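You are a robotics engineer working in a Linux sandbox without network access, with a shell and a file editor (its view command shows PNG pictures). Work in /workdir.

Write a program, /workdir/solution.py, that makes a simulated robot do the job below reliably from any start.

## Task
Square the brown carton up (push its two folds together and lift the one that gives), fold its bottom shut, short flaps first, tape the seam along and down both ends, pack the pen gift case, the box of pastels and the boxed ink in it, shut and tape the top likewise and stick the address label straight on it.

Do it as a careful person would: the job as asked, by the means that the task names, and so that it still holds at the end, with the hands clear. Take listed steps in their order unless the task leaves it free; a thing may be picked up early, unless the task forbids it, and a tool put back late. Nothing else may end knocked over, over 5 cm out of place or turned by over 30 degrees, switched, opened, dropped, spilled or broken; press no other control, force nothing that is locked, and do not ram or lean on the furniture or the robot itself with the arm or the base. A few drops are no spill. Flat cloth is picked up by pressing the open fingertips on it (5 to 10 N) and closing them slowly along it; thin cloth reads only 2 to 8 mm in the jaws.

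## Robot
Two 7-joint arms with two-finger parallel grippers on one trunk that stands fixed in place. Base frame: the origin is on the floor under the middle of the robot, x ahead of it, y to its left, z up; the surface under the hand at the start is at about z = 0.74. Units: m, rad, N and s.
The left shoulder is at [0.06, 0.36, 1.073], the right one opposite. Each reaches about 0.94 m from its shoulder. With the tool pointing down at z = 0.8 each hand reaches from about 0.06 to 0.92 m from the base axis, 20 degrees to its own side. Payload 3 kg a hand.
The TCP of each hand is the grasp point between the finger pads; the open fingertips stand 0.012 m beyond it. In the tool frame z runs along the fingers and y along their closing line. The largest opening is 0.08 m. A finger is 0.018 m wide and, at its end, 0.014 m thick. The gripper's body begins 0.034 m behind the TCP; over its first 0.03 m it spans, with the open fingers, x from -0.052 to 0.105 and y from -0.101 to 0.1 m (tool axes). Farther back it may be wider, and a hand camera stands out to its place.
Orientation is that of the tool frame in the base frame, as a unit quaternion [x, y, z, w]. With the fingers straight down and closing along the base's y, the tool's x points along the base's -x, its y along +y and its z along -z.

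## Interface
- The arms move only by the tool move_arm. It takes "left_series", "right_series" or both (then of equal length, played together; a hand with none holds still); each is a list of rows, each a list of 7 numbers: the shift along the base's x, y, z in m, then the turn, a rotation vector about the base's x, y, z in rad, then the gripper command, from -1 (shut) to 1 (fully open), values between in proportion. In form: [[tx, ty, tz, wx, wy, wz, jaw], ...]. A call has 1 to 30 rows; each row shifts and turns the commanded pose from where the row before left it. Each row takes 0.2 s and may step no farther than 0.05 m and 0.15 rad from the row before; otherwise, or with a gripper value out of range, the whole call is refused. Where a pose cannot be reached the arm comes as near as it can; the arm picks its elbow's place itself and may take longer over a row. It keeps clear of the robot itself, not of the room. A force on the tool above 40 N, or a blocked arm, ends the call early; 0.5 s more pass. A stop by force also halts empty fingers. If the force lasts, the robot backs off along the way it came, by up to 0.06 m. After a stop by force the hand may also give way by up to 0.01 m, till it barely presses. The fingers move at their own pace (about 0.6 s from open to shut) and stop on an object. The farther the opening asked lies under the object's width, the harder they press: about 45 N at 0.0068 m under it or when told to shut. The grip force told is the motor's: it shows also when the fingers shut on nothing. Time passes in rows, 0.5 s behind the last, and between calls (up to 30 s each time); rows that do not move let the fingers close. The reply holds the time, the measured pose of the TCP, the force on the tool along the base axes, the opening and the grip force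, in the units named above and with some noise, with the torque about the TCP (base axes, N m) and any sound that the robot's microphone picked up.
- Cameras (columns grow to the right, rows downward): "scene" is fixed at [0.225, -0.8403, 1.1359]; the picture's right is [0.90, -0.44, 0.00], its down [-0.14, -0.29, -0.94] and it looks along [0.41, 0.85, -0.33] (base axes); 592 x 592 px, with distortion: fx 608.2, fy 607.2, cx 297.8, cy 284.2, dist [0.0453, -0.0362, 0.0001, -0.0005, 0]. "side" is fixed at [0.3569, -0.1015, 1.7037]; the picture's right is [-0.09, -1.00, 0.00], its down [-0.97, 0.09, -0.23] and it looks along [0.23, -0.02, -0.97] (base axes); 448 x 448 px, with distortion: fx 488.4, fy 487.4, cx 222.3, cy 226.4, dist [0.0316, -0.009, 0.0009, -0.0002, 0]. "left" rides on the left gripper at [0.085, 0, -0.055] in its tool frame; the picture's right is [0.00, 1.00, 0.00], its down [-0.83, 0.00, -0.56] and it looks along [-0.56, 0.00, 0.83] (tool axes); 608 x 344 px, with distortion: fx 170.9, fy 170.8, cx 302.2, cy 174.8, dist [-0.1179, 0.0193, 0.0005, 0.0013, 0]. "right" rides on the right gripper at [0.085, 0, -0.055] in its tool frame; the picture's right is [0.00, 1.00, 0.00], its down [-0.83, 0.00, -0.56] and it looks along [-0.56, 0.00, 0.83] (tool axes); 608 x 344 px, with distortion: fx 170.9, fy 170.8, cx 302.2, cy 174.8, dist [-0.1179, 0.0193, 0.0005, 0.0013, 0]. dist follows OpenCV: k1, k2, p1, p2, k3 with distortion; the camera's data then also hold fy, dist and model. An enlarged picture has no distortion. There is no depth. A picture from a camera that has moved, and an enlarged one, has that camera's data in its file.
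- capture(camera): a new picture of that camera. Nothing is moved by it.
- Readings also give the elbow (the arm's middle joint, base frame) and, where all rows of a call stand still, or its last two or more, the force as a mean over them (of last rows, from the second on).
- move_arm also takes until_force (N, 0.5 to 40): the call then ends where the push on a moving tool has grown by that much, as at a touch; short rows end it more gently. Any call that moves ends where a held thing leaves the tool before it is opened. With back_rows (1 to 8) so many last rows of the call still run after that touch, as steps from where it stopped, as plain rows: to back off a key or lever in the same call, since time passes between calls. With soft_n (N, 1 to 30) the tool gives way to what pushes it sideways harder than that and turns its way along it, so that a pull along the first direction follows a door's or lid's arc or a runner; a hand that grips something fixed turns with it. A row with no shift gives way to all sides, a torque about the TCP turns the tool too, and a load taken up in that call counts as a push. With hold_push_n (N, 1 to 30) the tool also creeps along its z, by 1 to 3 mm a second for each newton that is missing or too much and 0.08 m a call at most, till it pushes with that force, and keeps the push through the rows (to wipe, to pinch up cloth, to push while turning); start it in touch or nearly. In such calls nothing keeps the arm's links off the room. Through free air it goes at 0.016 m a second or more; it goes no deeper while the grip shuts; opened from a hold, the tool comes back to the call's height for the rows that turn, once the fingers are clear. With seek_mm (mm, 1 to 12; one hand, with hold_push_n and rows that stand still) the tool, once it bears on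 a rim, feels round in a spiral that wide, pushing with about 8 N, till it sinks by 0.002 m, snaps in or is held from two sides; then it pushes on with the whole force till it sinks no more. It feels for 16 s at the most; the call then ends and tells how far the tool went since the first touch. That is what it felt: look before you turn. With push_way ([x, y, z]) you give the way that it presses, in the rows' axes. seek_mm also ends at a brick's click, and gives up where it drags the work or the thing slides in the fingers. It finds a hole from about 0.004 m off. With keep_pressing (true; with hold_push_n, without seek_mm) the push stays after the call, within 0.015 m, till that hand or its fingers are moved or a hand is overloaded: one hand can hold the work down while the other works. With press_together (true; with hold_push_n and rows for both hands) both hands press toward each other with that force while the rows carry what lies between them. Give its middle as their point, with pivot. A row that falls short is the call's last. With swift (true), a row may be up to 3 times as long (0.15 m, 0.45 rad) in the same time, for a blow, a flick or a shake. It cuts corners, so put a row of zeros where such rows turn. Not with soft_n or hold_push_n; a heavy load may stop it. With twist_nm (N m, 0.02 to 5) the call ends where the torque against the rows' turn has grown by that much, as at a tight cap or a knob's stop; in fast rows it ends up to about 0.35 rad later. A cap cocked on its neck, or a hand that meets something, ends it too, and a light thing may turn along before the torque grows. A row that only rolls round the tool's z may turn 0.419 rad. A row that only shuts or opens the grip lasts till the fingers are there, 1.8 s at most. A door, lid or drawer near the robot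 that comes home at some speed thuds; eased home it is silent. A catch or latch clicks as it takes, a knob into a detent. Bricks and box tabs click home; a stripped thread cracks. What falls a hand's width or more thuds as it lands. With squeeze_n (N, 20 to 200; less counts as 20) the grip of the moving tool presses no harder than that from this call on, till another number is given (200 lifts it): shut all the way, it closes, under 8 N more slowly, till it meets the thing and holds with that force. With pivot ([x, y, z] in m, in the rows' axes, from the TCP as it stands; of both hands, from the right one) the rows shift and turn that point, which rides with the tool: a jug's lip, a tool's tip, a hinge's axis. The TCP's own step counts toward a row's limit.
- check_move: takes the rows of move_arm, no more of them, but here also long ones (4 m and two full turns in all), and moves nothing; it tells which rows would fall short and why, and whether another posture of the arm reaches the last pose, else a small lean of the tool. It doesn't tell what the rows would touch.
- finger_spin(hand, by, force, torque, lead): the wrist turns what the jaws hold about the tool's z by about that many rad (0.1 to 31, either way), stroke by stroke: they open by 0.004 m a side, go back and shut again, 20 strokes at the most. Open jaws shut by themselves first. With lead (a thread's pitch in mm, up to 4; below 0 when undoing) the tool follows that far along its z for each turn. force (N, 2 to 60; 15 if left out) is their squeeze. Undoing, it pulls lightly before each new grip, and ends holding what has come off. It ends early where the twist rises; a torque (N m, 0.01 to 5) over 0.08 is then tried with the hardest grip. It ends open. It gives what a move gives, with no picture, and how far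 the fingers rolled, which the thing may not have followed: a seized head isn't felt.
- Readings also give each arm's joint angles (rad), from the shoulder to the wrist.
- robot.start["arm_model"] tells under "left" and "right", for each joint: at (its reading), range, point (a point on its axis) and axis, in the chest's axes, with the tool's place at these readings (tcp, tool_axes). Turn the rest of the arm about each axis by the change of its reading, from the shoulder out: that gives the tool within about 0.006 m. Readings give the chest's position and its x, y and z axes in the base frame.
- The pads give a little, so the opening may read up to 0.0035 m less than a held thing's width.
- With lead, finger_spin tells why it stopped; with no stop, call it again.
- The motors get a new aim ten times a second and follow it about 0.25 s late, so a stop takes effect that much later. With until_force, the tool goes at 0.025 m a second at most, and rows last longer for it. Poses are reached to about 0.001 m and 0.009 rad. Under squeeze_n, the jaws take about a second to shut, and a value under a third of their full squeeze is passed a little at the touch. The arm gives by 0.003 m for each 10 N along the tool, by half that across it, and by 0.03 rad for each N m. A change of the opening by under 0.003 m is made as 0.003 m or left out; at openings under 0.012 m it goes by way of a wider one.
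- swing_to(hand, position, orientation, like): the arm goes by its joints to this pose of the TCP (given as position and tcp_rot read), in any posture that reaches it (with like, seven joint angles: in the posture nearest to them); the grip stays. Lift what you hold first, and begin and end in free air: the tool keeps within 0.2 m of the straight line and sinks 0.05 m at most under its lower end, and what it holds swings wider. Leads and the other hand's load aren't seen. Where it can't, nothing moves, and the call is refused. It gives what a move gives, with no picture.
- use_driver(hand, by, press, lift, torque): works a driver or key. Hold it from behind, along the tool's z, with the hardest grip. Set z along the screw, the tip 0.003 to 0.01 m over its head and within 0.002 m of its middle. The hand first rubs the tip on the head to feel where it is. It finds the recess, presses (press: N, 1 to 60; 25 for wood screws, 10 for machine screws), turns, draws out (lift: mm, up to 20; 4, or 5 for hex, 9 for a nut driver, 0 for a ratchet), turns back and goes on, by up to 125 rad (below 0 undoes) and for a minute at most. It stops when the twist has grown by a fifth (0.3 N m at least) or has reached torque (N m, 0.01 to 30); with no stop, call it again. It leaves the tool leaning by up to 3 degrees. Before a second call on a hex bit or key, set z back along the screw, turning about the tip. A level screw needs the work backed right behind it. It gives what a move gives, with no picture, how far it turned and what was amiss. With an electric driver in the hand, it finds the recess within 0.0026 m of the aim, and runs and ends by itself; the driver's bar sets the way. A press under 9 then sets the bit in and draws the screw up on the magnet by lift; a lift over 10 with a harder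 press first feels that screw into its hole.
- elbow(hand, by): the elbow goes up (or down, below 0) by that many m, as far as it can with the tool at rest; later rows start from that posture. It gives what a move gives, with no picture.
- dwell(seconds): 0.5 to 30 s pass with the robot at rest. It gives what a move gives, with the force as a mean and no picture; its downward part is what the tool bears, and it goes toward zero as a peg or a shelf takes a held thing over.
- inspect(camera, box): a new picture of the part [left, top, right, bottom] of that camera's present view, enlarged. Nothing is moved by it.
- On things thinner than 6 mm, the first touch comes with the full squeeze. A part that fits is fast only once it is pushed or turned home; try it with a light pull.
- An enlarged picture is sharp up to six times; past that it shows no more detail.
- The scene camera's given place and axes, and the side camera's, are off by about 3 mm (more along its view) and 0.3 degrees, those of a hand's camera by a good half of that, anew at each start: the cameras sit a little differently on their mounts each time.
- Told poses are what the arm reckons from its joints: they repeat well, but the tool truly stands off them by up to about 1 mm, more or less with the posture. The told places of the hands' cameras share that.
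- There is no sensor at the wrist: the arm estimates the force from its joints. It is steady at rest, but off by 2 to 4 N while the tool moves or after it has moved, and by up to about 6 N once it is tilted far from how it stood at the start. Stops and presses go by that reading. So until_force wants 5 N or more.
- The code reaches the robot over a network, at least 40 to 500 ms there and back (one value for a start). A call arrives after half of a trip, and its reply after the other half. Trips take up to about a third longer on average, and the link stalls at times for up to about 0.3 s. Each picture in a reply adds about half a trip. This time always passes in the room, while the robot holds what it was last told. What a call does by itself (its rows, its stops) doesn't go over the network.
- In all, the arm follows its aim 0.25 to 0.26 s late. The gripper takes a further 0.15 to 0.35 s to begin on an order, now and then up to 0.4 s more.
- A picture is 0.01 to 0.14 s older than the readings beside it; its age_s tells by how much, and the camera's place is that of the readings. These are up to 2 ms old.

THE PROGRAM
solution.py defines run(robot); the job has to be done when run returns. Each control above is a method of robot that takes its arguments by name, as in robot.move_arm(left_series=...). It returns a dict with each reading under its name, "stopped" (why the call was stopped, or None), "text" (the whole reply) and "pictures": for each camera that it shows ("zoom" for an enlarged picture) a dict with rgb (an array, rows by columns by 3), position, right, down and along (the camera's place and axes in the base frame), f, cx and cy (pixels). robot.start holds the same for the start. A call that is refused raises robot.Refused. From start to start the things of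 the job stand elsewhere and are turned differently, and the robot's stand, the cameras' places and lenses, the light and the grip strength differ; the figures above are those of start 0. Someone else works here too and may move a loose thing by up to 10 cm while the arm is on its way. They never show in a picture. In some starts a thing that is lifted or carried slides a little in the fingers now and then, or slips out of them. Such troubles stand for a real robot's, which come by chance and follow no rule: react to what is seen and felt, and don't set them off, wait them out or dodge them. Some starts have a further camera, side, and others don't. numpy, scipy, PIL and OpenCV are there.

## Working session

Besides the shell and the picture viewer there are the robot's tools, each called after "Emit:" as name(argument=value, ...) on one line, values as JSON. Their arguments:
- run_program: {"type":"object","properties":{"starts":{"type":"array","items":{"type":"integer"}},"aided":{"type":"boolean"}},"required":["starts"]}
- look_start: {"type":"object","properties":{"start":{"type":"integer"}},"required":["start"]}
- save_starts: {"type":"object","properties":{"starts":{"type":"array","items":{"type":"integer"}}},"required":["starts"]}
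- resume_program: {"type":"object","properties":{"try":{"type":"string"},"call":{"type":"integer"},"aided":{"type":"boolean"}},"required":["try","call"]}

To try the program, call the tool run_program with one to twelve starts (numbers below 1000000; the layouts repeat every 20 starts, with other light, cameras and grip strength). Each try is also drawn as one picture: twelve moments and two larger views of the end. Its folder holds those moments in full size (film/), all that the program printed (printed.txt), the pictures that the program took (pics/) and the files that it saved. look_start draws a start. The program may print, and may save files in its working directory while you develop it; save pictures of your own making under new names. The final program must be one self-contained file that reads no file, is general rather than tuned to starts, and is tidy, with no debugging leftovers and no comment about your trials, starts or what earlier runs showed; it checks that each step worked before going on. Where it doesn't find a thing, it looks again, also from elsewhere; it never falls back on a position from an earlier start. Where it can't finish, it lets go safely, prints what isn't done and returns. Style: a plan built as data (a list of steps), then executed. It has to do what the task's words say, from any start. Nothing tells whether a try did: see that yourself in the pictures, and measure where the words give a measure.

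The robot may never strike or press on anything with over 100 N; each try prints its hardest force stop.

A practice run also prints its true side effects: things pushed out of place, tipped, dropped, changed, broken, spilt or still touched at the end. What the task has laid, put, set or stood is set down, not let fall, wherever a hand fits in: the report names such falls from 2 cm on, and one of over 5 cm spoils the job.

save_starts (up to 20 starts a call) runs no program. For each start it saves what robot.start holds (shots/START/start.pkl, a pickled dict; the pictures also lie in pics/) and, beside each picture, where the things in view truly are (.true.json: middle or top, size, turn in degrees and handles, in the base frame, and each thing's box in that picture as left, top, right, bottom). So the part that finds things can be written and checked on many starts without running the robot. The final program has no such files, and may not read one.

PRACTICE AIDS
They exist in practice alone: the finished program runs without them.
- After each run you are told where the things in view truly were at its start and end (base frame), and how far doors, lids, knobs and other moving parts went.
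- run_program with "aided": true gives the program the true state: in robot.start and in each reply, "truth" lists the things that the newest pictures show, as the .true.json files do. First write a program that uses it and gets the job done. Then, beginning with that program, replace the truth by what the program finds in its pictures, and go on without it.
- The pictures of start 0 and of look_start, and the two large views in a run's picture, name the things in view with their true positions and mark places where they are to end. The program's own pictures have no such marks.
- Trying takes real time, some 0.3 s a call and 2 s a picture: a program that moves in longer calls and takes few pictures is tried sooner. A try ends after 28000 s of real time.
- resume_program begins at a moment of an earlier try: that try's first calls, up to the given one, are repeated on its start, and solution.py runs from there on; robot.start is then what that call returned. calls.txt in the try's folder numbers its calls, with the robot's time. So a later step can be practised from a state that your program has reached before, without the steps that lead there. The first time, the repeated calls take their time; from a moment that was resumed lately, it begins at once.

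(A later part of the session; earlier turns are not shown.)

```bash
cd /workdir && sed -n 1,330p src/g_job.py
```

```text
# ---------------------------------------------------------------- taping

GUN_SQUEEZE = 30                            # N
Place = namedtuple("Place", "along up lean twist", defaults=(0,))


class Strip:
    """One strip of tape: up the far end, along the seam toward the robot and down the near end.

    A place of the gun gives where its roller is (mm from the middle of the carton's top), how the gun leans
    and how far the hand is twisted on the handle. A weak grip gives way before the roller presses hard
    enough for the tape to stick; twisted, it bears more.
    """
    TOP = 9                                 # mm: the roller's height when it presses on the top
    LEG = -35                               # mm: where the tape ends, clear of the other strip

    def __init__(self, body, carton):
        self.body, self.frame, self.shape = body, carton.spot, carton.shape
        self.twist = np.interp(body.readings["right_grasp_force"], (20, GUN_SQUEEZE), (15, 4))
        self.slid = 0.0                     # mm: how far the handle has slid through the fingers

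    def pose(self, along, up, lean, twist=0):
        pose = gun_at(self.shape, (along + self.slid * sin(lean)) / 1000, (up + self.slid * cos(lean)) / 1000, lean)
        return pose._replace(R=turn(Y, twist) @ pose.R)

    def roll(self, *places, step=0.004, swing=3.4):
        """Move the gun through places. Gives what was heard on the way."""
        self.body.heard = ""
        self.body.move(self.frame, step, swing, right=[self.pose(*place) for place in places])
        return self.body.heard

    def feel(self, places, reading, growth):
        """Step the gun through places till a reading has grown by that much. Gives that place."""
        before = []
        for place in places:
            self.roll(place)
            if before and reading() - np.median(before[:4]) > growth:
                return place
            before.append(reading())
        raise Trouble("the gun's roller meets nothing")

    def feel_wall(self, alongs, up, lean):
        """The wall's push on the roller prises the fingers a little apart."""
        return self.feel([Place(along, up, lean) for along in alongs], lambda: self.body.opening("right"), 0.00015).along

    def flaps(self, along, up, angle=90):
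        return astride_flaps(self.shape, angle, along, up)

    def hold_down(self, along):
        for up in np.arange(-0.001, -0.014, -0.0015):
            self.body.move(self.frame, 0.004, left=self.flaps(along, up))
            if self.body.force("left")[2] > 16:
                return
        raise Trouble("the flaps are not under the fingers")

    def approach(self):
        body, frame = self.body, self.frame
        body.travel(frame, left=BESIDE_GUN)
        body.move(frame, 0.018, 4.6, right=[gun_beside(self.shape), self.pose(-137, 100, -8), self.pose(-137, self.LEG, -8)])
        body.reach_under(frame, [self.flaps(0.04, 0.05, 35), self.flaps(0.04, 0.015, 35)])
        body.move(frame, 0.008, left=[self.flaps(0.04, 0, angle) for angle in range(35, 91, 11)])
        self.hold_down(0.04)

    def up_far_end(self):
        wall = self.feel_wall(np.arange(-124, -90, 2.5), self.LEG, -8)
        heard = self.roll((wall, self.LEG, -8, -self.twist))
        heard += self.roll((wall, -4, -8, -self.twist), (wall, -4, -8), (wall, 14, -8), (wall + 3, 28, -8), (-95, 34, -5))
        require("rip" in heard, "the tape has not stuck to the far end")

    def along_seam(self):
        body, top = self.body, self.TOP
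        self.slid = self.feel([Place(-95, up, -5) for up in range(32, -3, -2)], lambda: body.force("right")[2], 5).up - top
        self.roll((-85, top, -2))
        body.move(self.frame, 0.02, left=[self.flaps(0.04, 0.03), shifted(self.flaps(0.04, 0.08), -0.15 * Y)])
        heard = self.roll((-40, top, 3), (0, top, 6), (50, top, 12), (95, top, 20), (100, top - 5, 50), step=0.008, swing=2.6)
        require("rip" in heard, "no tape came off the roll")

    def down_near_end(self):
        body, top, twist = self.body, self.TOP, 0.8 * self.twist
        body.move(self.frame, 0.02, left=[self.flaps(-0.065, 0.08), self.flaps(-0.065, 0.01)])
        self.hold_down(-0.065)
        self.roll((100, top - 7, 68), (107, top - 8, 68), (112, 16, 68), (126, 5, 68))
        wall = self.feel_wall(np.arange(126, 96, -2.5), -10, 68)
        self.roll((wall, -10, 68, twist), (wall, self.LEG + 2, 68, twist))
        for lean in range(43, 22, -4):
            if "snap" in self.roll((wall + (68 - lean) / 4, self.LEG, lean, twist), step=0.008, swing=5):
                return self.roll((wall + 22, self.LEG, lean), (wall + 20, 40, 32), step=0.01, swing=5)
        raise Trouble("the tape is not cut")

    def withdraw(self):
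        """The left hand makes way; then the gun goes up and aside."""
        body, frame = self.body, self.frame
        body.move(frame, 0.02, left=[shifted(body.aimed("left", frame), 0.06 * Z), BESIDE_GUN])
        hand = body.aimed("right", frame)
        low = gun_balls(gun_beside(self.shape))[-1, 2] - gun_balls(hand)[-1, 2]
        body.move(frame, 0.02, 4.6, right=[shifted(hand, max(low - 0.02, 0) * Z), gun_beside(self.shape)])

    def lay(self):
        for part in (self.approach, self.up_far_end, self.along_seam, self.down_near_end, self.withdraw):
            part()


# ---------------------------------------------------------------- the job

class Job:
    """What is known of the table, and the steps of the job."""

    def __init__(self, robot):
        self.body = Body(robot)
        self.eyes = Eyes(self.body)
        self.room = self.carton = None
        self.working = self.squaring = self.drag = None
        self.gun_spots = {}
        self.taken_from = None

    # ---- looking

    def finder(self, name):
        table = self.room.table
        if name == FLAT:
            return lambda views: find_flat(views, table)
        if name == GUN:
            return lambda views: find_gun(views, table)
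        return lambda views: find_good(views, name, table)

    def find(self, name, hand="left"):
        """Look for a loose thing again."""
        spot = self.room.loose[name].spot
        stations, hands = (AROUND, HANDS) if name == FLAT else (CLOSE, (hand,))
        self.room.loose[name] = self.eyes.search(name, self.finder(name), spot.moved(0.07 * (name == GUN)), stations, hands)
        return self.room.loose[name]

    def hover(self, name, hand, pose, spot):
        """Bring a hand over a pose in a loose thing's frame and look once more. Gives that frame."""
        above = shifted(pose, 0.08 * Z)
        self.body.travel_alone(spot, hand, above, LOW_TRAVEL)
        self.body.move(spot, 0.04, **{hand: above})
        seen = self.finder(name)([self.eyes.view(hand)])
        if not seen:
            return spot
        self.room.loose[name] = seen
        now = seen.spot._replace(yaw=nearest(seen.spot.yaw, spot.yaw, symmetry(seen)))
        require(now.distance(spot) < 0.02 and abs(now.yaw - spot.yaw) < 20, f"the {name} is not where it was")
        return now

    def observe(self, *shapes):
        """Find the squared carton. True if it has the first of these shapes rather than another."""
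        near = self.carton.spot
        self.carton = self.eyes.search(CARTON, lambda views: find_carton(views, shapes, near), near, AROUND)
        return self.carton.shape == shapes[0]

    def survey(self):
        def search(what, finder):
            return self.eyes.search(what, finder, Spot(0.42, -0.17, 0), WIDE)

        table = search("table", find_table)
        flat = search(FLAT, lambda views: find_flat(views, table))
        leaflet = search("leaflet", lambda views: find_leaflet(views, table, flat.spot))
        label = search("label", lambda views: find_label(views, FEEDER[2], lambda point: table.supports(point, 0)))
        self.room = Room(table, leaflet, label)
        self.room.loose = {FLAT: flat, **{name: search(name, self.finder(name)) for name in (GUN, *GOODS)}}
        self.eyes.calibrate(flat.spot)

    # ---- making room

    def slide(self, holds, way):
        """From over a thing at the first spot, take hold of it and slide it through the others."""
        body, start, pinch = self.body, way[0], holds[0].pinch
        poses = {hold.hand: hold.pose for hold in holds}

        def above(height):
            return {hand: shifted(pose, height * Z) for hand, pose in poses.items()}

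        body.move(start, 0.04, **above(0.045))
        body.lower(start, **above(0 if pinch else 0.008))
        for hand, deep in above(-0.007).items():
            if pinch:
                require(body.grip(hand, 0.0, squeeze_n=20) > 0.002, "the fingers shut on nothing")
            else:
                require(body.move(start, 0.003, **{hand: deep}, until_force=7), "the fingers met nothing")
        held = {hand: shifted(body.aimed(hand, start), (0 if pinch else -0.0025) * Z) for hand in poses}
        body.move(BASE, 0.008, 2.5, **{hand: [BASE.inside(spot.pose(pose)) for spot in (start, *way)] for hand, pose in held.items()})
        if pinch:
            body.grip(holds[0].hand, holds[0].pose.width)
        body.move(BASE, **{hand: shifted(body.aimed(hand), 0.06 * Z) for hand in poses})

    def make_room(self):
        room, squaring, working = self.room, squaring_sweep(), working_sweep()
        self.working = room.working_spot(working)
        self.squaring = room.squaring_spot(squaring, self.working)
        drag = room.drag_way(room.loose[FLAT].spot, self.squaring.moved(FLAT_HALF))
        busy = np.vstack([placed(self.squaring, squaring.low), placed(self.working, working.low), *(placed(spot, FLAT_BALLS) for spot in drag)])
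        for name, way, hold in room.clearing(busy, self.working):
            require(self.find(name, hold.hand).spot.distance(way[0]) < 0.02, f"the {name} is not where it was")
            self.slide([hold], [self.hover(name, hold.hand, hold.pose, way[0]), *way[1:]])
            if name == GUN:
                self.gun_spots.setdefault("home", room.loose[GUN].spot)
            room.loose[name] = room.loose[name]._replace(spot=way[-1])
            require(self.find(name, hold.hand).spot.distance(way[-1]) < 0.02, f"the {name} did not slide along")
        self.gun_spots["aside"] = room.loose[GUN].spot

    def place_flat(self):
        goal = self.squaring.moved(FLAT_HALF)
        for _ in range(3):
            flat = self.find(FLAT).spot
            if flat.distance(goal) < 0.012 and abs(nearest(flat.yaw - goal.yaw, 0)) < 4:
                return
            way = [flat, *self.room.drag_way(flat, goal)]
            holds = self.room.drag_holds(way)
            self.body.travel(flat, **{hold.hand: hold.pose for hold in holds})
            self.slide(holds, way)
            self.room.loose[FLAT] = Thing(goal)
        raise Trouble("the flat carton does not come to its place")

    # ---- squaring

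    def lift_fold(self, frame):
        """Push the two folds together and lift the right one till the creases give."""
        body = self.body
        body.travel(frame, **pair(beside_fold, 0.016, 0.1))
        body.move(frame, 0.04, **pair(beside_fold, 0.016, 0.04))
        body.lower(frame, left=beside_fold(-1, 0.016, 0.006), right=beside_fold(1, 0.016, 0.0035))
        body.shift("left", -0.012 * Z, 0.002, until_force=6)
        left, right = body.aimed("left", frame), beside_fold(1, 0.002, 0.0035)
        body.move(frame, 0.003, left=shifted(left, 0.014 * X), right=right)
        require((body.force("right", frame) - body.force("left", frame))[0] > 12, "the folds are not between the hands")

        def lifted(angle, eased):
            return shifted(right, arc(angle) - arc(2) + eased * X)

        body.move(frame, 0.002, right=lifted(12, 0))
        body.move(frame, 0.003, left=shifted(left, 0.009 * X), right=lifted(12, 0.005))
        body.move(frame, 0.008, right=[*(lifted(angle, 0.005) for angle in (18, 24, 30, 35)),
                                       *(lifted(angle, 0.009) for angle in (28, 22, 15)), lifted(15, 0.03)])

    def raise_walls(self, frame):
        """Push the lifted fold on till the walls stand, and past that, so that they spring back to square."""
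        body = self.body
        body.move(frame, 0.01, right=[fold_on_fingers(11, 0.02, 0.01), fold_on_fingers(11, 0.008)])
        require(body.move(frame, 0.003, right=fold_on_fingers(11, -0.02), until_force=7), "the fold has not come up")
        frame = frame.moved((body.aimed("right", frame).p - fold_on_fingers(11).p)[0])
        left = body.aimed("left", frame)
        point, angles = left.p + left.R @ BACKSTOP, (15, 20, 26, 32, 38, 44, 50, 56, 60, 64, 70, 76, 81, 86)
        body.move(frame, 0.003, right=fold_on_fingers(11, -0.006))
        body.move(frame, 0.007, left=[backstop(angle, point) for angle in angles], right=[fold_on_fingers(angle, -0.005) for angle in angles])
        self.carton = Carton(frame.moved(SLIDE + LENGTH / 2), LYING, 90, (0, 0))
        body.move(frame, 0.003, right=fold_under_hand(86, -0.004))
        require(body.force("right")[2] > 8, "the walls have not come up")
        body.move(frame, 0.005, left=shifted(backstop(86, point), -0.02 * X))
        body.move(frame, 0.02, left=[shifted(backstop(86, point), vec(-back, 0, up)) for back, up in ((0.04, 0.12), (0.2, 0.2))])
        body.move(frame, 0.008, 3.4, right=[fold_under_hand(angle, np.interp(angle, (97, 115), (-0.004, -0.001))) for angle in range(92, 123, 6)])
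        hand = body.aimed("right", frame)
        body.move(frame, 0.003, right=[shifted(hand, arc(angle) - arc(125)) for angle in (130, 135, 140, 145)], until_force=10)
        body.wait(5)
        hand = shifted(body.aimed("right", frame), -arc(135) - 0.001 * Z)
        body.move(frame, 0.008, right=[shifted(hand, arc(angle)) for angle in (130, 124, 118, 112, 106, 100, 95, 90)])
        body.shift("right", 0.01 * Z, 0.003)
        body.move(frame, 0.02, right=[shifted(hand, arc(90) + vec(0.01, 0, 0.03)), shifted(hand, arc(90) + vec(0.1, 0, 0.09))._replace(R=down(0))])

    def square_up(self):
        self.place_flat()
        frame = self.room.loose[FLAT].spot.moved(-FLAT_HALF)
        self.lift_fold(frame)
        self.raise_walls(frame)
        self.observe(LYING)
        require(abs(self.carton.skew - 90) < 10, "the carton is not square")
        del self.room.loose[FLAT]

    # ---- turning and folding

    def turn_between_hands(self, quarter):
        body, frame = self.body, self.carton.spot
        body.take_posture("level")
        body.move(frame, 0.04, **pair(level_lookout, quarter))
        body.move(frame, **both(clamp, (quarter, 0.03, 0, 0.08), (quarter, 0.018, 0, 0.02)))
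        body.move(frame, 0.015, **pair(clamp, quarter, 0.012))
        require(body.move(frame, 0.002, **pair(clamp, quarter, -0.01), until_force=6), "the carton is not between the hands")
        gap = np.mean([side * (body.aimed(hand, frame).p - clamp(side, quarter, 0).p) @ quarter.axis for hand, side in SIDES.items()]) - 0.0027
        body.move(frame, 0.002, **pair(clamp, quarter, gap))
        body.move(frame, 0.005, **pair(clamp, quarter, gap, 0, 0.02))
        body.move(frame, 0.02, 6.3, **both(clamp, *[(quarter, gap, share, 0.02) for share in np.linspace(0, 1, 19)[1:]]))
        body.move(frame, 0.004, **pair(clamp, quarter, gap, 1))
        self.carton = self.carton._replace(spot=frame.moved(yaw=quarter.swing))
        body.move(frame, 0.005, **pair(clamp, quarter, 0.02, 1))
        body.move(frame, **pair(clamp, quarter, 0.035, 1, 0.08))
        body.move(frame, **pair(level_lookout, quarter))

    def quarter_turn(self, quarter):
        if not self.observe(quarter.after, quarter.before):
            self.turn_between_hands(quarter)
            require(self.observe(quarter.after, quarter.before), "the carton has not turned over")

    def bring_in_line(self, shape):
        """Slide the carton by a long flap till its seam points at the right shoulder."""
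        for _ in range(3):
            self.observe(shape)
            spot = self.carton.spot._replace(yaw=nearest(self.carton.spot.yaw, self.working.yaw + 20, 180))
            self.carton = self.carton._replace(spot=spot)
            if spot.distance(self.working) < 0.012 and abs(spot.yaw - self.working.yaw) < 4:
                return
            self.body.travel_alone(spot, "right", on_flap(shape).pose)
            self.slide([on_flap(shape)], [spot.toward(self.working, share) for share in np.linspace(0, 1, 6)])
            self.carton = self.carton._replace(spot=self.working)
        raise Trouble("the carton does not come to its place")

    def fold_short_flaps(self, shape, beyond, seconds):
        """Fold them in beyond the level and hold them there, so that they spring back to it."""
        self.observe(shape)
        body, frame = self.body, self.carton.spot

        def flaps(angles):
            return both(on_short_flap, *[(shape, angle) for angle in angles])

        body.travel(frame, **pair(on_short_flap, shape, -15, 0.08))
        body.move(frame, 0.04, **pair(on_short_flap, shape, -15, 0.05))
        body.lower(frame, **pair(on_short_flap, shape, -12))
        body.move(frame, 0.01, **flaps(range(0, 127, 7)))
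        body.move(frame, 0.002, **flaps(np.linspace(130, beyond, 5)), until_force=10)
        body.wait(seconds)
        body.move(frame, 0.015, **both(on_short_flap, *[(shape, angle) for angle in range(135, 70, -12)], (shape, 70, 0.1)))
        require(self.observe(shape.flaps(shape.upper[0], FOLDED), shape), "the short flaps do not stay in")

    def fold_long_flaps(self, shape):
        self.observe(shape)
        body, frame = self.body, self.carton.spot
        start, away = shape.upper[0] - 15, 0.024 * (shape.upper[0] < 0)
        body.travel(frame, **pair(on_long_flap, shape, start, 0.14, away))
        body.move(frame, 0.03, **pair(on_long_flap, shape, start, 0.05, away))
```

```bash
cd /workdir && sed -n 330,600p src/g_job.py
```

```text
        body.move(frame, 0.03, **pair(on_long_flap, shape, start, 0.05, away))
        body.lower(frame, **pair(on_long_flap, shape, start, 0, away))
        body.move(frame, 0.007, 2.9, **both(on_long_flap, *[(shape, angle) for angle in range(start, 91, 5)]))
        body.wait(8)
        body.move(frame, 0.015, **both(on_long_flap, *[(shape, angle) for angle in range(80, 29, -10)], (shape, 20, 0.06), (shape, 0, 0.08)))
        require(self.observe(shape.flaps(AJAR, FOLDED), shape) and min(self.carton.long) > 25, "the long flaps do not stay in")

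    def splay_long_flaps(self):
        """Bend them outward, so that a hand can reach into the carton."""
        self.observe(UPRIGHT)
        body, frame = self.body, self.carton.spot

        def flaps(angles):
            return both(on_long_flap, *[(UPRIGHT, angle, 0, 0, True) for angle in angles])

        body.travel(frame, **pair(on_long_flap, UPRIGHT, 14, 0.08, 0, True))
        body.move(frame, 0.04, **pair(on_long_flap, UPRIGHT, 14, 0.04, 0, True))
        body.lower(frame, **pair(on_long_flap, UPRIGHT, 14, 0, 0, True))
        body.move(frame, 0.008, **flaps(np.linspace(8, -132, 20)))
        body.wait(3)
        body.move(frame, 0.012, **flaps(np.linspace(-122, -30, 6)))
        require(self.observe(UPRIGHT.flaps(SPLAYED, 0), UPRIGHT), "the long flaps do not stay out")

    # ---- taping

    def take_gun(self):
        body = self.body
        spot = self.hover(GUN, "right", on_gun(), self.find(GUN, "right").spot)
        body.move(spot, right=on_gun(0.04))
        body.lower(spot, right=on_gun())
        require(0.018 < body.grip("right", 0.0, squeeze_n=GUN_SQUEEZE) < 0.027, "the gun's handle is not in the fingers")
        self.gun_spots.setdefault("home", spot)
        body.move(spot, 0.006, right=on_gun(0.02, 0.0))
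        body.move(spot, 0.015, right=on_gun(0.1, 0.0))
        body.move(BASE, 0.02, right=carrying_gun(spot))

    def lay_gun_down(self, where):
        body, spot = self.body, self.gun_spots[where]
        body.move(BASE, 0.02, 4.6, right=carrying_gun(spot))
        body.move(spot, 0.02, right=[on_gun(0.1, 0.0), on_gun(0.012, 0.0)])
        body.move(spot, 0.003, right=on_gun(-0.008, 0.0), until_force=6)
        body.grip("right", on_gun().width)
        body.shift("right", 0.08 * Z)
        self.room.loose[GUN] = Thing(spot)
        body.swing("down")

    def put_gun_back(self):
        def at_home():
            home, lies = self.gun_spots["home"], self.find(GUN, "right").spot
            return lies.distance(home) < 0.025 and abs(nearest(lies.yaw - home.yaw, 0)) < 8

        if not self.body.holds("right"):
            if at_home():
                return
            self.take_gun()
        self.lay_gun_down("home")
        require(at_home(), "the gun is not in its place")

    def is_taped(self, shape):
        self.observe(shape.flaps(90, 90))
        views = self.eyes.views
        for place in OVER_ENDS:
            shown = tape_shows(views, self.carton)
            if shown.any() and not shown.all():
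                views = views + self.eyes.look_from(self.carton.spot, pair(over_end, shape, *place))
        return tape_shows(views, self.carton).all()

    def tape(self, shape, where):
        """Tape the seam and both ends, and lay the gun down there."""
        if self.body.holds("right"):
            self.lay_gun_down(where)
        if not self.is_taped(shape):
            self.observe(shape.flaps(AJAR, FOLDED))
            self.take_gun()
            Strip(self.body, self.carton).lay()
            self.lay_gun_down(where)
            require(self.is_taped(shape), "the tape does not lie along the seam and down both ends")

    # ---- packing

    def take_good(self, name):
        body, room = self.body, self.room
        good = self.find(name)
        if room.grasp(name, good, self.carton.spot)[1] < 0:
            way, hold = room.parking(name, placed(self.carton.spot, working_sweep().low), self.carton.spot)
            self.slide([hold], [self.hover(name, hold.hand, hold.pose, way[0]), *way[1:]])
            room.loose[name] = good._replace(spot=way[-1])
            good = self.find(name)
        pose = on_good(name, good.size)
        spot = self.hover(name, "left", pose, room.grasp(name, good, self.carton.spot)[0])
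        body.move(spot, left=shifted(pose, 0.025 * Z))
        body.lower(spot, left=pose)
        require(abs(vec(*good.size[1:]) - body.grip("left", 0.0, squeeze_n=20)).min() < 0.008, f"the {name} is not in the fingers")
        self.taken_from = spot.pose(pose)
        body.shift("left", 0.03 * Z, 0.01)

    def put_in(self, name):
        body, frame, pose = self.body, self.carton.spot, in_carton(name)
        body.travel(frame, LOW_TRAVEL, 0.02, left=pose)
        body.move(frame, 0.015, left=[shifted(pose, 0.1 * Z), shifted(pose, 0.03 * Z)])
        body.move(frame, 0.005, left=pose, until_force=8)
        require(body.holds("left"), f"the {name} has left the fingers")
        body.grip("left", body.opening("left") + 0.007)
        body.shift("left", 0.03 * Z, 0.008)

    def pack(self, name):
        def inside(views):
            return filled(views, self.carton.spot.world(MOUTH), PACKED_COLOUR[name]) > 0.015

        if not self.body.holds("left"):
            self.observe(UPRIGHT.flaps(SPLAYED, 0))
            self.room.loose[CARTON] = Thing(self.carton.spot)
            if not inside(self.eyes.views):
                self.take_good(name)
        if self.body.holds("left"):
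            self.put_in(name)
        self.eyes.search(f"{name} in the carton", inside, self.carton.spot, AROUND)
        del self.room.loose[name]

    # ---- labelling

    def make_room_for_label(self):
        """Push the carton away from the robot, if the left wrist would come too near the right shoulder."""
        self.observe(SEALED)
        body, frame, sweep = self.body, self.carton.spot, Sweep(LAYING + LEAVING, faces=[SEALED.faces()])
        push = max(LABEL_PUSHES, key=lambda by: min(self.room.margin_at(sweep, frame.moved(-by)), MARGIN))
        if push:
            body.travel_alone(frame, "right", at_near_end(0.012), LOW_TRAVEL)
            body.move(frame, right=at_near_end(0.012, 0.045))
            body.lower(frame, right=at_near_end(0.012))
            body.move(frame, 0.005, right=[at_near_end(-push)] * 3 + [at_near_end(0.012 - push)])
            self.carton = self.carton._replace(spot=frame.moved(-push))

    def label_on_feeder(self, views):
        return find_label(views, FEEDER[2], lambda point: Spot(*point, 0).distance(self.room.label) < 0.13)

    def take_label(self):
        body, frame = self.body, self.eyes.search("label", self.label_on_feeder, self.room.label, CLOSE, ("left",))
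        body.travel(frame, LOW_TRAVEL, left=at_feeder(-0.11, 0.12, 0.04))
        body.move(frame, left=[at_feeder(-0.11, 0.12, 0.04), at_feeder(-0.1, 0.011, 0.04)])
        body.lower(frame, left=at_feeder(-0.053, 0.011, 0.04))
        body.grip("left", 0.024)
        body.move(frame, 0.004, left=at_feeder(-0.053, 0.021, 0.024))
        body.grip("left", 0.0, squeeze_n=200)
        body.move(frame, 0.004, left=[at_feeder(-0.05, 0.028), at_feeder(-0.043, 0.065)])
        body.move(frame, 0.008, left=at_feeder(-0.05, 0.13))

    def lay_label(self):
        body, frame = self.body, self.carton.spot
        body.travel(frame, LOW_TRAVEL, 0.02, left=LAYING[0])
        body.move(frame, 0.015, left=LAYING[0])
        body.move(frame, 0.004, left=LAYING)
        body.grip("left", 0.008)
        body.move(frame, 0.004, left=LEAVING)
        body.move(frame, 0.015, left=laying_label(0.06, 0.14, 90, 0.008))

    def label_on_carton(self, views):
        return find_label(views, 2 * SHUT_END, lambda point: Spot(*point, 0).distance(self.carton.spot) < 0.08, PAPER_ON_CARD)

    def stick_label(self):
        self.observe(SEALED)
        if not self.label_on_carton(self.eyes.views):
            self.take_label()
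            self.lay_label()
        self.eyes.search("label on the carton", self.label_on_carton, self.carton.spot, AROUND)

    def press_label(self):
        body, carton = self.body, self.carton.spot
        label = self.eyes.search("label on the carton", self.label_on_carton, carton, AROUND)
        frame = label._replace(yaw=nearest(label.yaw, carton.yaw, 180))
        body.travel_alone(frame, "left", dabbing(0, 0.03))
        for along in (0, -0.022, -0.044, 0.022, 0.044):
            body.move(frame, 0.04, left=dabbing(along, 0.008))
            require(body.move(frame, 0.004, left=dabbing(along, -0.012), until_force=8), "the fingers do not meet the label")
            body.move(frame, left=dabbing(along, 0.008))
        require(abs(frame.yaw - carton.yaw) < 8, "the label is askew")
        require((abs(carton.local(frame.world(label_faces(0)))) < (HALF_L, HALF_W, 1)).all(), "the label stands over an edge")

    # ---- ending, and troubles

    def stand_clear(self):
        self.body.travel(BASE, **PARKED)

    def back_off(self):
        """After a trouble, draw the empty hands back and raise both."""
        body = self.body
        body.settle()
        empty = [hand for hand in HANDS if not (body.holds(hand) and body.aimed(hand).p[2] > 0.06)]
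        for hand in empty:
            if body.aim[hand].width < 0.01:
                body.grip(hand, min(body.opening(hand) + 0.02, 0.08))
        try:
            body.move(BASE, 0.01, **{hand: shifted(body.aimed(hand), -0.04 * (hand in empty) * body.aim[hand].R[:, 2]) for hand in HANDS})
        except Trouble:
            body.move(BASE, 0.01, **{hand: shifted(body.aimed(hand), vec(0.03, -0.03 * side, 0.02)) for hand, side in SIDES.items()})
        if body.holds("right") and body.aim["right"].R[2, 2] > -0.5:
            Strip(body, self.carton).withdraw()
        body.rise()

    def let_go(self):
        """Put back what the hands hold, and leave them clear."""
        body = self.body
        if body.holds("left") and self.taken_from:
            pose = BASE.inside(self.taken_from)._replace(width=0.0)
            body.travel(BASE, left=pose)
            body.move(BASE, 0.02, left=shifted(pose, 0.03 * Z))
            body.move(BASE, 0.005, left=pose, until_force=6)
            body.grip("left", self.taken_from.width)
        if body.holds("right"):
            self.lay_gun_down("home")
        self.stand_clear()


Step = namedtuple("Step", "says do arguments", defaults=((),))
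PLAN = [
    Step("look over the table", Job.survey),
    Step("make room", Job.make_room),
    Step("square the carton up", Job.square_up),
    Step("stand it bottom up", Job.quarter_turn, (STAND_UP,)),
    Step("bring it in line", Job.bring_in_line, (BOTTOM_UP,)),
    Step("fold the bottom's short flaps", Job.fold_short_flaps, (BOTTOM_UP, 160, 0.5)),
    Step("fold the bottom's long flaps", Job.fold_long_flaps, (BOTTOM_UP.flaps(0, FOLDED),)),
    Step("tape the bottom", Job.tape, (BOTTOM_UP, "aside")),
    Step("tip the carton on its end", Job.quarter_turn, (TIP_OVER,)),
    Step("set it upright", Job.quarter_turn, (SET_UPRIGHT,)),
    Step("bring it in line again", Job.bring_in_line, (UPRIGHT,)),
    Step("open the top wide", Job.splay_long_flaps),
    *(Step(f"pack the {name}", Job.pack, (name,)) for name in GOODS),
    Step("fold the top's short flaps", Job.fold_short_flaps, (UPRIGHT.flaps(SPLAYED, 0), 146, 12)),
    Step("fold the top's long flaps", Job.fold_long_flaps, (UPRIGHT.flaps(SPLAYED, FOLDED),)),
    Step("tape the top", Job.tape, (UPRIGHT, "home")),
    Step("put the gun back", Job.put_gun_back),
    Step("make room for the labelling", Job.make_room_for_label),
    Step("stick the label on", Job.stick_label),
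    Step("press the label down", Job.press_label),
    Step("take the hands away", Job.stand_clear),
]
ATTEMPTS = 5


def attempt(robot, says, action, *arguments):
    """True if the action went through; else its trouble is printed."""
    try:
        action(*arguments)
    except (Trouble, robot.Refused) as trouble:
        print(f"{says}: {trouble}")
        return False
    return True


def perform(robot, job, step):
    for _ in range(ATTEMPTS):
        if attempt(robot, step.says, step.do, job, *step.arguments):
            return True
        attempt(robot, "back off", job.back_off)
    return False


def run(robot):
    job = Job(robot)
    for index, step in enumerate(PLAN):
        if not perform(robot, job, step):
            attempt(robot, "let go", job.let_go)
            print("Not done:", "; ".join(later.says for later in PLAN[index:]))
            return
    print("Done.")
```

```bash
cd /workdir && cat dev/go; echo ------; cat dev/pv.py; echo ------; cat dev/lg.py | head -60; ls dev; ls runs/121_start42 runs/121_start42/* | head -60
```

```text
#!/usr/bin/env python3
# go [plain] | go [from=RUN:STEP] [last=N] [stop=1] [snap=1]
import sys,glob,pickle
sys.path.insert(0,'/workdir/dev'); import mk
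o=dict(a.split('=') if '=' in a else (a,1) for a in sys.argv[1:])
src=mk.source()
if 'plain' not in o:
    res=None
    if 'from' in o:
        r,s=o['from'].split(':'); d=glob.glob(f'/workdir/runs/{r}*')[0]; res=f'{d}/state{int(s):02d}.pkl'
        f=open(d+'/calls.pkl','rb')
        while True:
            k,n,x=pickle.load(f)
            if k=='step' and x[0]==int(s): print('resume',d.split('/')[-1],'call',n,x); break
    src+=open('/workdir/dev/hook.py').read()+f"\nRESUME={res!r}; LAST={int(o.get('last',99))}; STOP_AT_TROUBLE={int(o.get('stop',0))}; SNAP={int(o.get('snap',0))}; AS={int(o.get('as',0))}\n"
if 'exp' in o: src+=f"AT={int(o.get('at',0))}\n"+open(o['exp']).read()
compile(src,'solution.py','exec'); open('/workdir/solution.py','w').write(src)
------
"""helpers: load program, states and views of a run"""
import sys,glob,json,pickle; sys.path.insert(0,'/workdir/dev'); import mk; S=mk.load(); globals().update({k:v for k,v in S.__dict__.items() if k[0]!='_'})
from PIL import Image
def rd(r): return sorted(glob.glob(f'/workdir/runs/{r}*'))[0]
def state(r,i):
    class U(pickle.Unpickler):
        def persistent_load(s,k): return None if k=='robot' else getattr(S,k)
    return U(open(f'{rd(r)}/state{i:02d}.pkl','rb')).load()[2]
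def pic(f):
    p=json.load(open(f[:-4]+'.json')); p['rgb']=np.array(Image.open(f).convert('RGB')); return p
def view(r,n,job=None):
    f=glob.glob(f'{rd(r)}/pics/{int(n):03d}_*.png')[0]; h='left' if 'left' in f else 'right'
    return View(pic(f),job.eyes.table_colour[h] if job else None)
def show(v):
    c=v.colours+v.table_colour; g=c[...,2]-(c[...,0]-c[...,1])/3
    return (np.exp(np.dstack([g+c[...,0],g,g-c[...,1]]))).clip(0,255).astype('u1')
def draw(im,v,faces,col=(255,0,0)):
    for q in v.project(faces): cv2.polylines(im,[np.round(q.clip(-9999,9999)).astype('i4')],True,col,1)
    return im
def save(ims,f='/workdir/tmp/v.png',cols=2):
    while len(ims)%cols: ims.append(ims[0]*0)
    Image.fromarray(np.vstack([np.hstack(ims[i:i+cols]) for i in range(0,len(ims),cols)])).save(f)
import lg
def picno(r):
    """call number -> picture file, for captures"""
    d=rd(r); fs=sorted((f for f in glob.glob(d+'/pics/*.png') if not f.split('/')[-1].startswith('000')),key=lambda f:int(f.split('/')[-1].split('_')[0]))
    caps=[n for k,n,x in lg.events(d) if k=='call' and x['name'] in('capture','inspect')]
    assert len(caps)==len(fs),(len(caps),len(fs)); return dict(zip(caps,fs))
def views(r,calls,job):
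    m=picno(r); out=[]; last=None
    for k,n,x in lg.events(rd(r)):
        if k=='start': last=x
        if k=='call' and 'left_position' in x['r']: last=x['r']
        if k=='call' and n in calls:
            h='left' if 'left' in m[n] else 'right'; job.body.readings=last
            v=View(pic(m[n]),job.eyes.table_colour[h],np.vstack([hand_balls(job.body.pose(o)) for o in HANDS])); v.position+=job.body.pose(h).R@job.eyes.offset[h]; out.append(v)
    return out
def crop(im,v,p,w=100,h=70,f=1.5):
    u=v.project(vec(*p)).astype(int).clip((w,h),(700-w,460-h)); return cv2.resize(im[u[1]-h:u[1]+h,u[0]-w:u[0]+w],None,fx=f,fy=f)
------
#!/usr/bin/env python3
# lg RUN [first_call [last_call]] [-e: events only]
import sys,glob,pickle,numpy as np
from scipy.spatial.transform import Rotation as Rot
def rundir(r): return sorted(glob.glob(f'/workdir/runs/{r}*'))
def events(d):
    f=open(d+'/calls.pkl','rb'); out=[]
    while True:
        try: out.append(pickle.load(f))
        except Exception: return out
I=lambda a:','.join(str(int(round(x))) for x in a)
def short(o):
    if isinstance(o,(list,tuple)): return '('+','.join(short(x) for x in o)+')'
    if isinstance(o,(float,np.floating)): return f'{o:.3f}'.replace('0.','.',1) if abs(o)<1.5 else f'{o:.1f}'
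    return str(o)
def truth_of(r): return {t['name'].replace('brown carton ',''):t for t in r.get('truth') or []}
def carton_line(T):
    o=''
    c=T.get('brown carton')
    if c: o+=f"C{I(np.array(c['centre'])*1000)} y{c['yaw']:.0f} t{c['tilt']:.0f}"
    for n in sorted(T):
        if 'now' in T[n] and (abs(T[n]['now'])>1.5 or 'wall' in n) and n not in('back wall','left wall'): o+=' '+''.join(w[0] for w in n.split()).upper()+f"={T[n]['now']:.0f}"
    return o
def call_line(n,x,tr=True):
    r=x['r']; ch=[c for c in x['chain'] if c[0] not in('move','shift','lower','grip','roll','view','look','search','wait')]
    o=f"{n} [{r.get('time_s',0):.0f}] "+'<'.join(f'{a}:{b}' if i==0 else a for i,(a,b) in enumerate(ch[:2]))
    if x['name']!='move_arm': o+=' '+x['name']
    if 'left_position' in r:
        for h in('left','right'):
            rows=x['kw'].get(h+'_series')
            if (rows and (np.abs(np.array(rows)[:,:6]).max()>1e-6 or len(x['kw'])>2 or x['chain'][1][0]=='grip')) or np.linalg.norm(r[h+'_contact_force'])>6 or x['kw'].get('hand')==h:
                o+=f" |{h[0].upper()} {I(np.array(r[h+'_position'])*1000)} F{I(r[h+'_contact_force'])}"+(f" o{r[h+'_opening']*1000:.1f}/{r[h+'_grasp_force']:.0f}" if r[h+'_grasp_force']>4 else '')
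    if r.get('stopped'): o+=' STOP '+str(r['stopped']).replace('the force on the tool','F').replace('stopped in ','')[:44]
    for k in r:
        if 'out of reach' in k: o+=f' SHORT {k[0]} '+str(r[k])[:70]
    if '-q' in sys.argv and 'right_elbow' in r: o+=' E'+I(np.array(r['right_elbow'])*1000)+' q'+','.join(f'{v:.1f}' for v in r['right_joint angles'])
    if r.get('heard'): o+=f" heard {str(r['heard'])[:40]}"
    if tr: o+='  '+carton_line(truth_of(r))
    return o
if __name__=='__main__':
    a=[x for x in sys.argv[1:] if x[0]!='-']; lo=int(a[1]) if len(a)>1 else 0; hi=int(a[2]) if len(a)>2 else 9999
    for d in rundir(a[0]):
        print('==',d); t=0; last=''
        for k,n,x in events(d):
            if k=='call': t=x['r'].get('time_s',t)
            if not lo<=n<=hi: continue
            if k=='call':
                if '-e' not in sys.argv and x['name']!='capture':
                    l=call_line(n,x,False); c=carton_line(truth_of(x['r'])) if '-t' in sys.argv else ''
                    print(l+('  '+c if c!=last else '')); last=c
            elif k in('step','trouble','refused'): print('##',n,f'[{t:.0f}]',k,str(x)[:200])
            elif k=='observe': print('  ',n,'observe',x['result'],short(x['carton'][0]),short(x['carton'][2:]))
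            elif k in('find','hover','feel','is_taped','clearing','working_spot','squaring_spot'): print('  ',n,k,x['args'][0] if k in('find','hover') else '',short(x['result']) if k!='clearing' else [(n_,short(w[0]),short(w[-1]),h,p) for n_,w,h,p in x['result']])
__pycache__
arm.py
clear.py
edit.py
fl.py
go
hook.py
lay.py
lg.py
lib.py
mk.py
mv.py
ortho.py
pv.py
see
st.py
tile.py
tq.py
tr.py
tx.py
runs/121_start42/calls.pkl
runs/121_start42/calls.txt
runs/121_start42/film.png
runs/121_start42/printed.txt
runs/121_start42/solution.py
runs/121_start42/state00.pkl
runs/121_start42/state01.pkl
runs/121_start42/state02.pkl
runs/121_start42/state03.pkl
runs/121_start42/state04.pkl
runs/121_start42/state05.pkl
runs/121_start42/state06.pkl
runs/121_start42/state07.pkl
runs/121_start42/state08.pkl
runs/121_start42/state09.pkl
runs/121_start42/state10.pkl
runs/121_start42/state11.pkl
runs/121_start42/state12.pkl
runs/121_start42/state13.pkl
runs/121_start42/state14.pkl
runs/121_start42/state15.pkl
runs/121_start42/state16.pkl
runs/121_start42/state17.pkl
runs/121_start42/state18.pkl
runs/121_start42/state19.pkl
runs/121_start42/state20.pkl
runs/121_start42/state21.pkl
runs/121_start42/state22.pkl
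runs/121_start42/state23.pkl

runs/121_start42:
calls.pkl
calls.txt
film
film.png
pics
printed.txt
solution.py
state00.pkl
state01.pkl
state02.pkl
state03.pkl
state04.pkl
state05.pkl
state06.pkl
state07.pkl
state08.pkl
state09.pkl
state10.pkl
state11.pkl
state12.pkl
state13.pkl
state14.pkl
state15.pkl
state16.pkl
state17.pkl
state18.pkl
state19.pkl
state20.pkl
state21.pkl
```

```bash
cd /workdir && for s in 42 44 45; do echo == $s; cat runs/121_start$s/printed.txt | cut -c1-200 | head -60; done
```

```text
== 42
legs [[63], [62]]
legs [[], []]
Done.
== 44
square the carton up: stopped in row 2 (right hand): the force on the tool passed its limit at 40 N (the reading
square the carton up: the flat carton is not to be seen
square the carton up: the flat carton is not to be seen
square the carton up: the flat carton is not to be seen
square the carton up: the flat carton is not to be seen
Not done: square the carton up
== 45
look over the table: the pen case is not to be seen
look over the table: the pen case is not to be seen
look over the table: the pen case is not to be seen
look over the table: the pen case is not to be seen
look over the table: the pen case is not to be seen
Not done: look over the table
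```

```bash
cd /workdir && python dev/lg.py 121_start42 -e | sed -n 1,200p | grep -n -A12 "pack the pen" | head -50; cat dev/hook.py
```

```text
55:## 296 [600] step (12, 'pack the pen case')
56-   296 observe True (.528,-.094,212.3) (89.2,(-79.1,-78.2))
57-   298 find pen case ((.444,.207,92.8),(.155,.042,.026))
58-   301 hover pen case (.446,.208,93.3)
59-## 315 [637] step (13, 'pack the pastels')
60-   315 observe True (.529,-.094,211.8) (88.9,(-78.9,-78.5))
61-## 315 [637] step (14, 'pack the ink')
62-   315 observe True (.529,-.094,211.8) (88.9,(-78.9,-78.6))
63-   317 find ink ((.653,.065,55.7),(.048,.048,.052))
64-   320 hover ink (.655,.067,46.8)
65-## 334 [677] step (15, "fold the top's short flaps")
66-   334 observe True (.528,-.094,211.8) (89.4,(-77.8,-78.8))
67-   345 observe True (.529,-.093,212.1) (88.6,(-78.0,-77.1))


# ================================================================ DEV HOOK
import pickle as _pk, sys as _sys, time as _time, traceback as _tb
_G = globals()


class _P(_pk.Pickler):
    def persistent_id(self, o):
        if isinstance(o, _Rec): return 'robot'
        if isinstance(o, type) and _G.get(o.__name__) is o: return o.__name__
        return None


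class _Rec:
    def __init__(s, robot, n):
        s.r, s.start, s.Refused, s.n, s.out = robot, robot.start, robot.Refused, n, open('calls.pkl', 'wb')
        s.ev('start', {k: v for k, v in robot.start.items() if k not in ('pictures', 'arm_model')})
        s.job = None
    def ev(s, kind, data):
        _pk.dump((kind, s.n, data), s.out); s.out.flush()
    def __getattr__(s, name):
        def f(**kw):
            fr, chain = _sys._getframe(1), []
            while fr:
                if fr.f_code.co_name not in ('call', 'attempt', 'perform', 'run', '<lambda>', '<listcomp>', 'wrapped') and fr.f_globals is _G: chain.append((fr.f_code.co_name, fr.f_lineno))
                fr = fr.f_back
            cpu = _time.process_time()
            try:
                r = getattr(s.r, name)(**kw)
            except s.Refused as e:
                s.ev('refused', (name, chain, str(e))); raise
            s.n += 1
            s.ev('call', dict(name=name, chain=chain, kw=kw, cpu=cpu, r={k: v for k, v in r.items() if k not in ('pictures',)}))
            return r
        return f


def _plain(o):
    if isinstance(o, tuple): return [_plain(x) for x in o]
    if isinstance(o, np.ndarray): return o.tolist()
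    return o


def zoom(job, at, size=0.35, cam='scene'):
    rec = job.body.robot
    if not hasattr(zoom, cam): setattr(zoom, cam, rec.capture(camera=cam)['pictures'][cam])
    c = getattr(zoom, cam); d = np.array(at) - c['position']; z = d @ c['along']
    H, W = c['rgb'].shape[:2]; h = min(size * c['f'] / z / 2, H / 2 - 1)
    u, v = np.clip(c['cx'] + c['f'] * (d @ c['right']) / z, h, W - h), np.clip(c['cy'] + c['f'] * (d @ c['down']) / z, h, H - h)
    rec.inspect(camera=cam, box=[int(u - h), int(v - h), int(u + h), int(v + h)])


def run(robot):
    rec = _Rec(robot, 0)
    job, first = Job(rec), 0
    if RESUME:
        class U(_pk.Unpickler):
            def persistent_load(self, k): return rec if k == 'robot' else _G[k]
        first, rec.n, old = U(open(RESUME, 'rb')).load()
        first = AS or first
        for a, b in ((job.body, old.body), (job.eyes, old.eyes)): a.__dict__.update({k: v for k, v in b.__dict__.items() if k != 'body'})
        job.__dict__.update({k: v for k, v in old.__dict__.items() if k not in ('body', 'eyes')})
    def spy(cls, name):
        f = getattr(cls, name)
        def wrapped(self, *a, **k):
            r = f(self, *a, **k)
            rec.ev(name, dict(args=[_plain(x) for x in a if not callable(x) and not isinstance(x, list)], result=_plain(r) if name != 'clearing' else [(n, _plain(tuple(w)), h.hand, h.pinch) for n, w, h in r], carton=_plain(job.carton)))
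            return r
        setattr(cls, name, wrapped)
    for cls, name in ((Job, 'observe'), (Job, 'find'), (Job, 'hover'), (Strip, 'feel'), (Job, 'is_taped'), (Eyes, 'search'), (Room, 'clearing'), (Room, 'working_spot'), (Room, 'squaring_spot')):
        if name == 'working_spot' or name == 'squaring_spot':
            f = getattr(cls, name)
            def g(self, *a, f=f, name=name):
                r = f(self, *a); rec.ev(name, dict(args=[], result=_plain(r))); return r
            setattr(cls, name, g)
        elif hasattr(cls, name): spy(cls, name)
    global attempt
    _attempt = attempt
    def attempt(robot, says, action, *arguments):
        try:
            action(*arguments)
        except (Trouble, robot.Refused) as trouble:
            rec.ev('trouble', (says, str(trouble)))
            print(f'{says}: {str(trouble)[:90]}')
            if SNAP: rec.capture(camera='scene')
            if STOP_AT_TROUBLE and 'left the tool' not in str(trouble): raise SystemExit
            return False
        return True
    if 'exp' in _G:
        rec.n = AT or rec.n
        if 'left_position' in robot.start: job.body.readings = robot.start
        if AT:
            job.body.aim = {h: job.body.pose(h)._replace(width=0.0 if job.body.readings[h + '_grasp_force'] > 5 else job.body.opening(h)) for h in HANDS}
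        try: exp(job)
        except (Trouble, robot.Refused) as e: print('exp:', str(e)[:150]); rec.capture(camera='scene')
        return
    try:
        for index, step in list(enumerate(PLAN))[first:LAST + 1]:
            last, vs, job.eyes.last, job.eyes.views = job.eyes.last, job.eyes.views, None, []
            _P(open(f'state{index:02d}.pkl', 'wb')).dump((index, rec.n, job))
            job.eyes.last, job.eyes.views = last, vs
            rec.ev('step', (index, step.says))
            if not perform(rec, job, step):
                attempt(rec, 'let go', job.let_go)
                print('Not done:', step.says)
                return
            if SNAP > 1 and step.do is Job.tape: attempt(rec, 'ends', ends, job)
        index += 1
        job.eyes.last, job.eyes.views = None, []
        _P(open(f'state{index:02d}.pkl', 'wb')).dump((index, rec.n, job))
        rec.ev('step', (index, 'end'))
        print('Done.')
    except SystemExit:
        print('stopped')


def ends(job):
    b = job.body; f = job.carton.spot; z = job.carton.shape.middle
    vs = job.eyes.look_from(f, pair(over_end, job.carton.shape, 0.135, 0, 0.06)); legs = []
    for v, s in zip(vs, (-1, 1)):
        ds = np.arange(0.006, 0.095, 0.001)
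        t = sample((v.colours @ ORANGE.contrast).astype('f4'), v.project(f.world([[(s * HALF_L, q * y, z + SHUT_END - d) for y in (0.007, 0.012, 0.04, 0.05) for q in (-1, 1)] for d in ds])))
        t = (t[:, :4] - t[:, 4:]).mean(1) > 0.14
        legs.append([int(round(1000 * d)) for d in ds[1:][t[1:] != t[:-1]]])
    print('legs', legs)
    for hand, side in SIDES.items() if SNAP > 2 else ():
        target = f.world([side * HALF_L, 0, z + 0.015])
        pose = BASE.inside(f.pose(Pose(vec(side * 0.115, 0, z + 0.11), down(90 - 90 * side), 0.08)))
        b.travel_alone(BASE, hand, pose); b.move(BASE, **{hand: raised(hand, pose, pose.p[2])})
        c = b.call('capture', camera=hand)['pictures'][hand]; d = target - c['position']; k = d @ c['along']
        u, v = c['cx'] + c['f'] * (d @ c['right']) / k, c['cy'] + c['f'] * (d @ c['down']) / k
        b.call('inspect', camera=hand, box=[int(u - 88), int(v - 50), int(u + 88), int(v + 50)])
```

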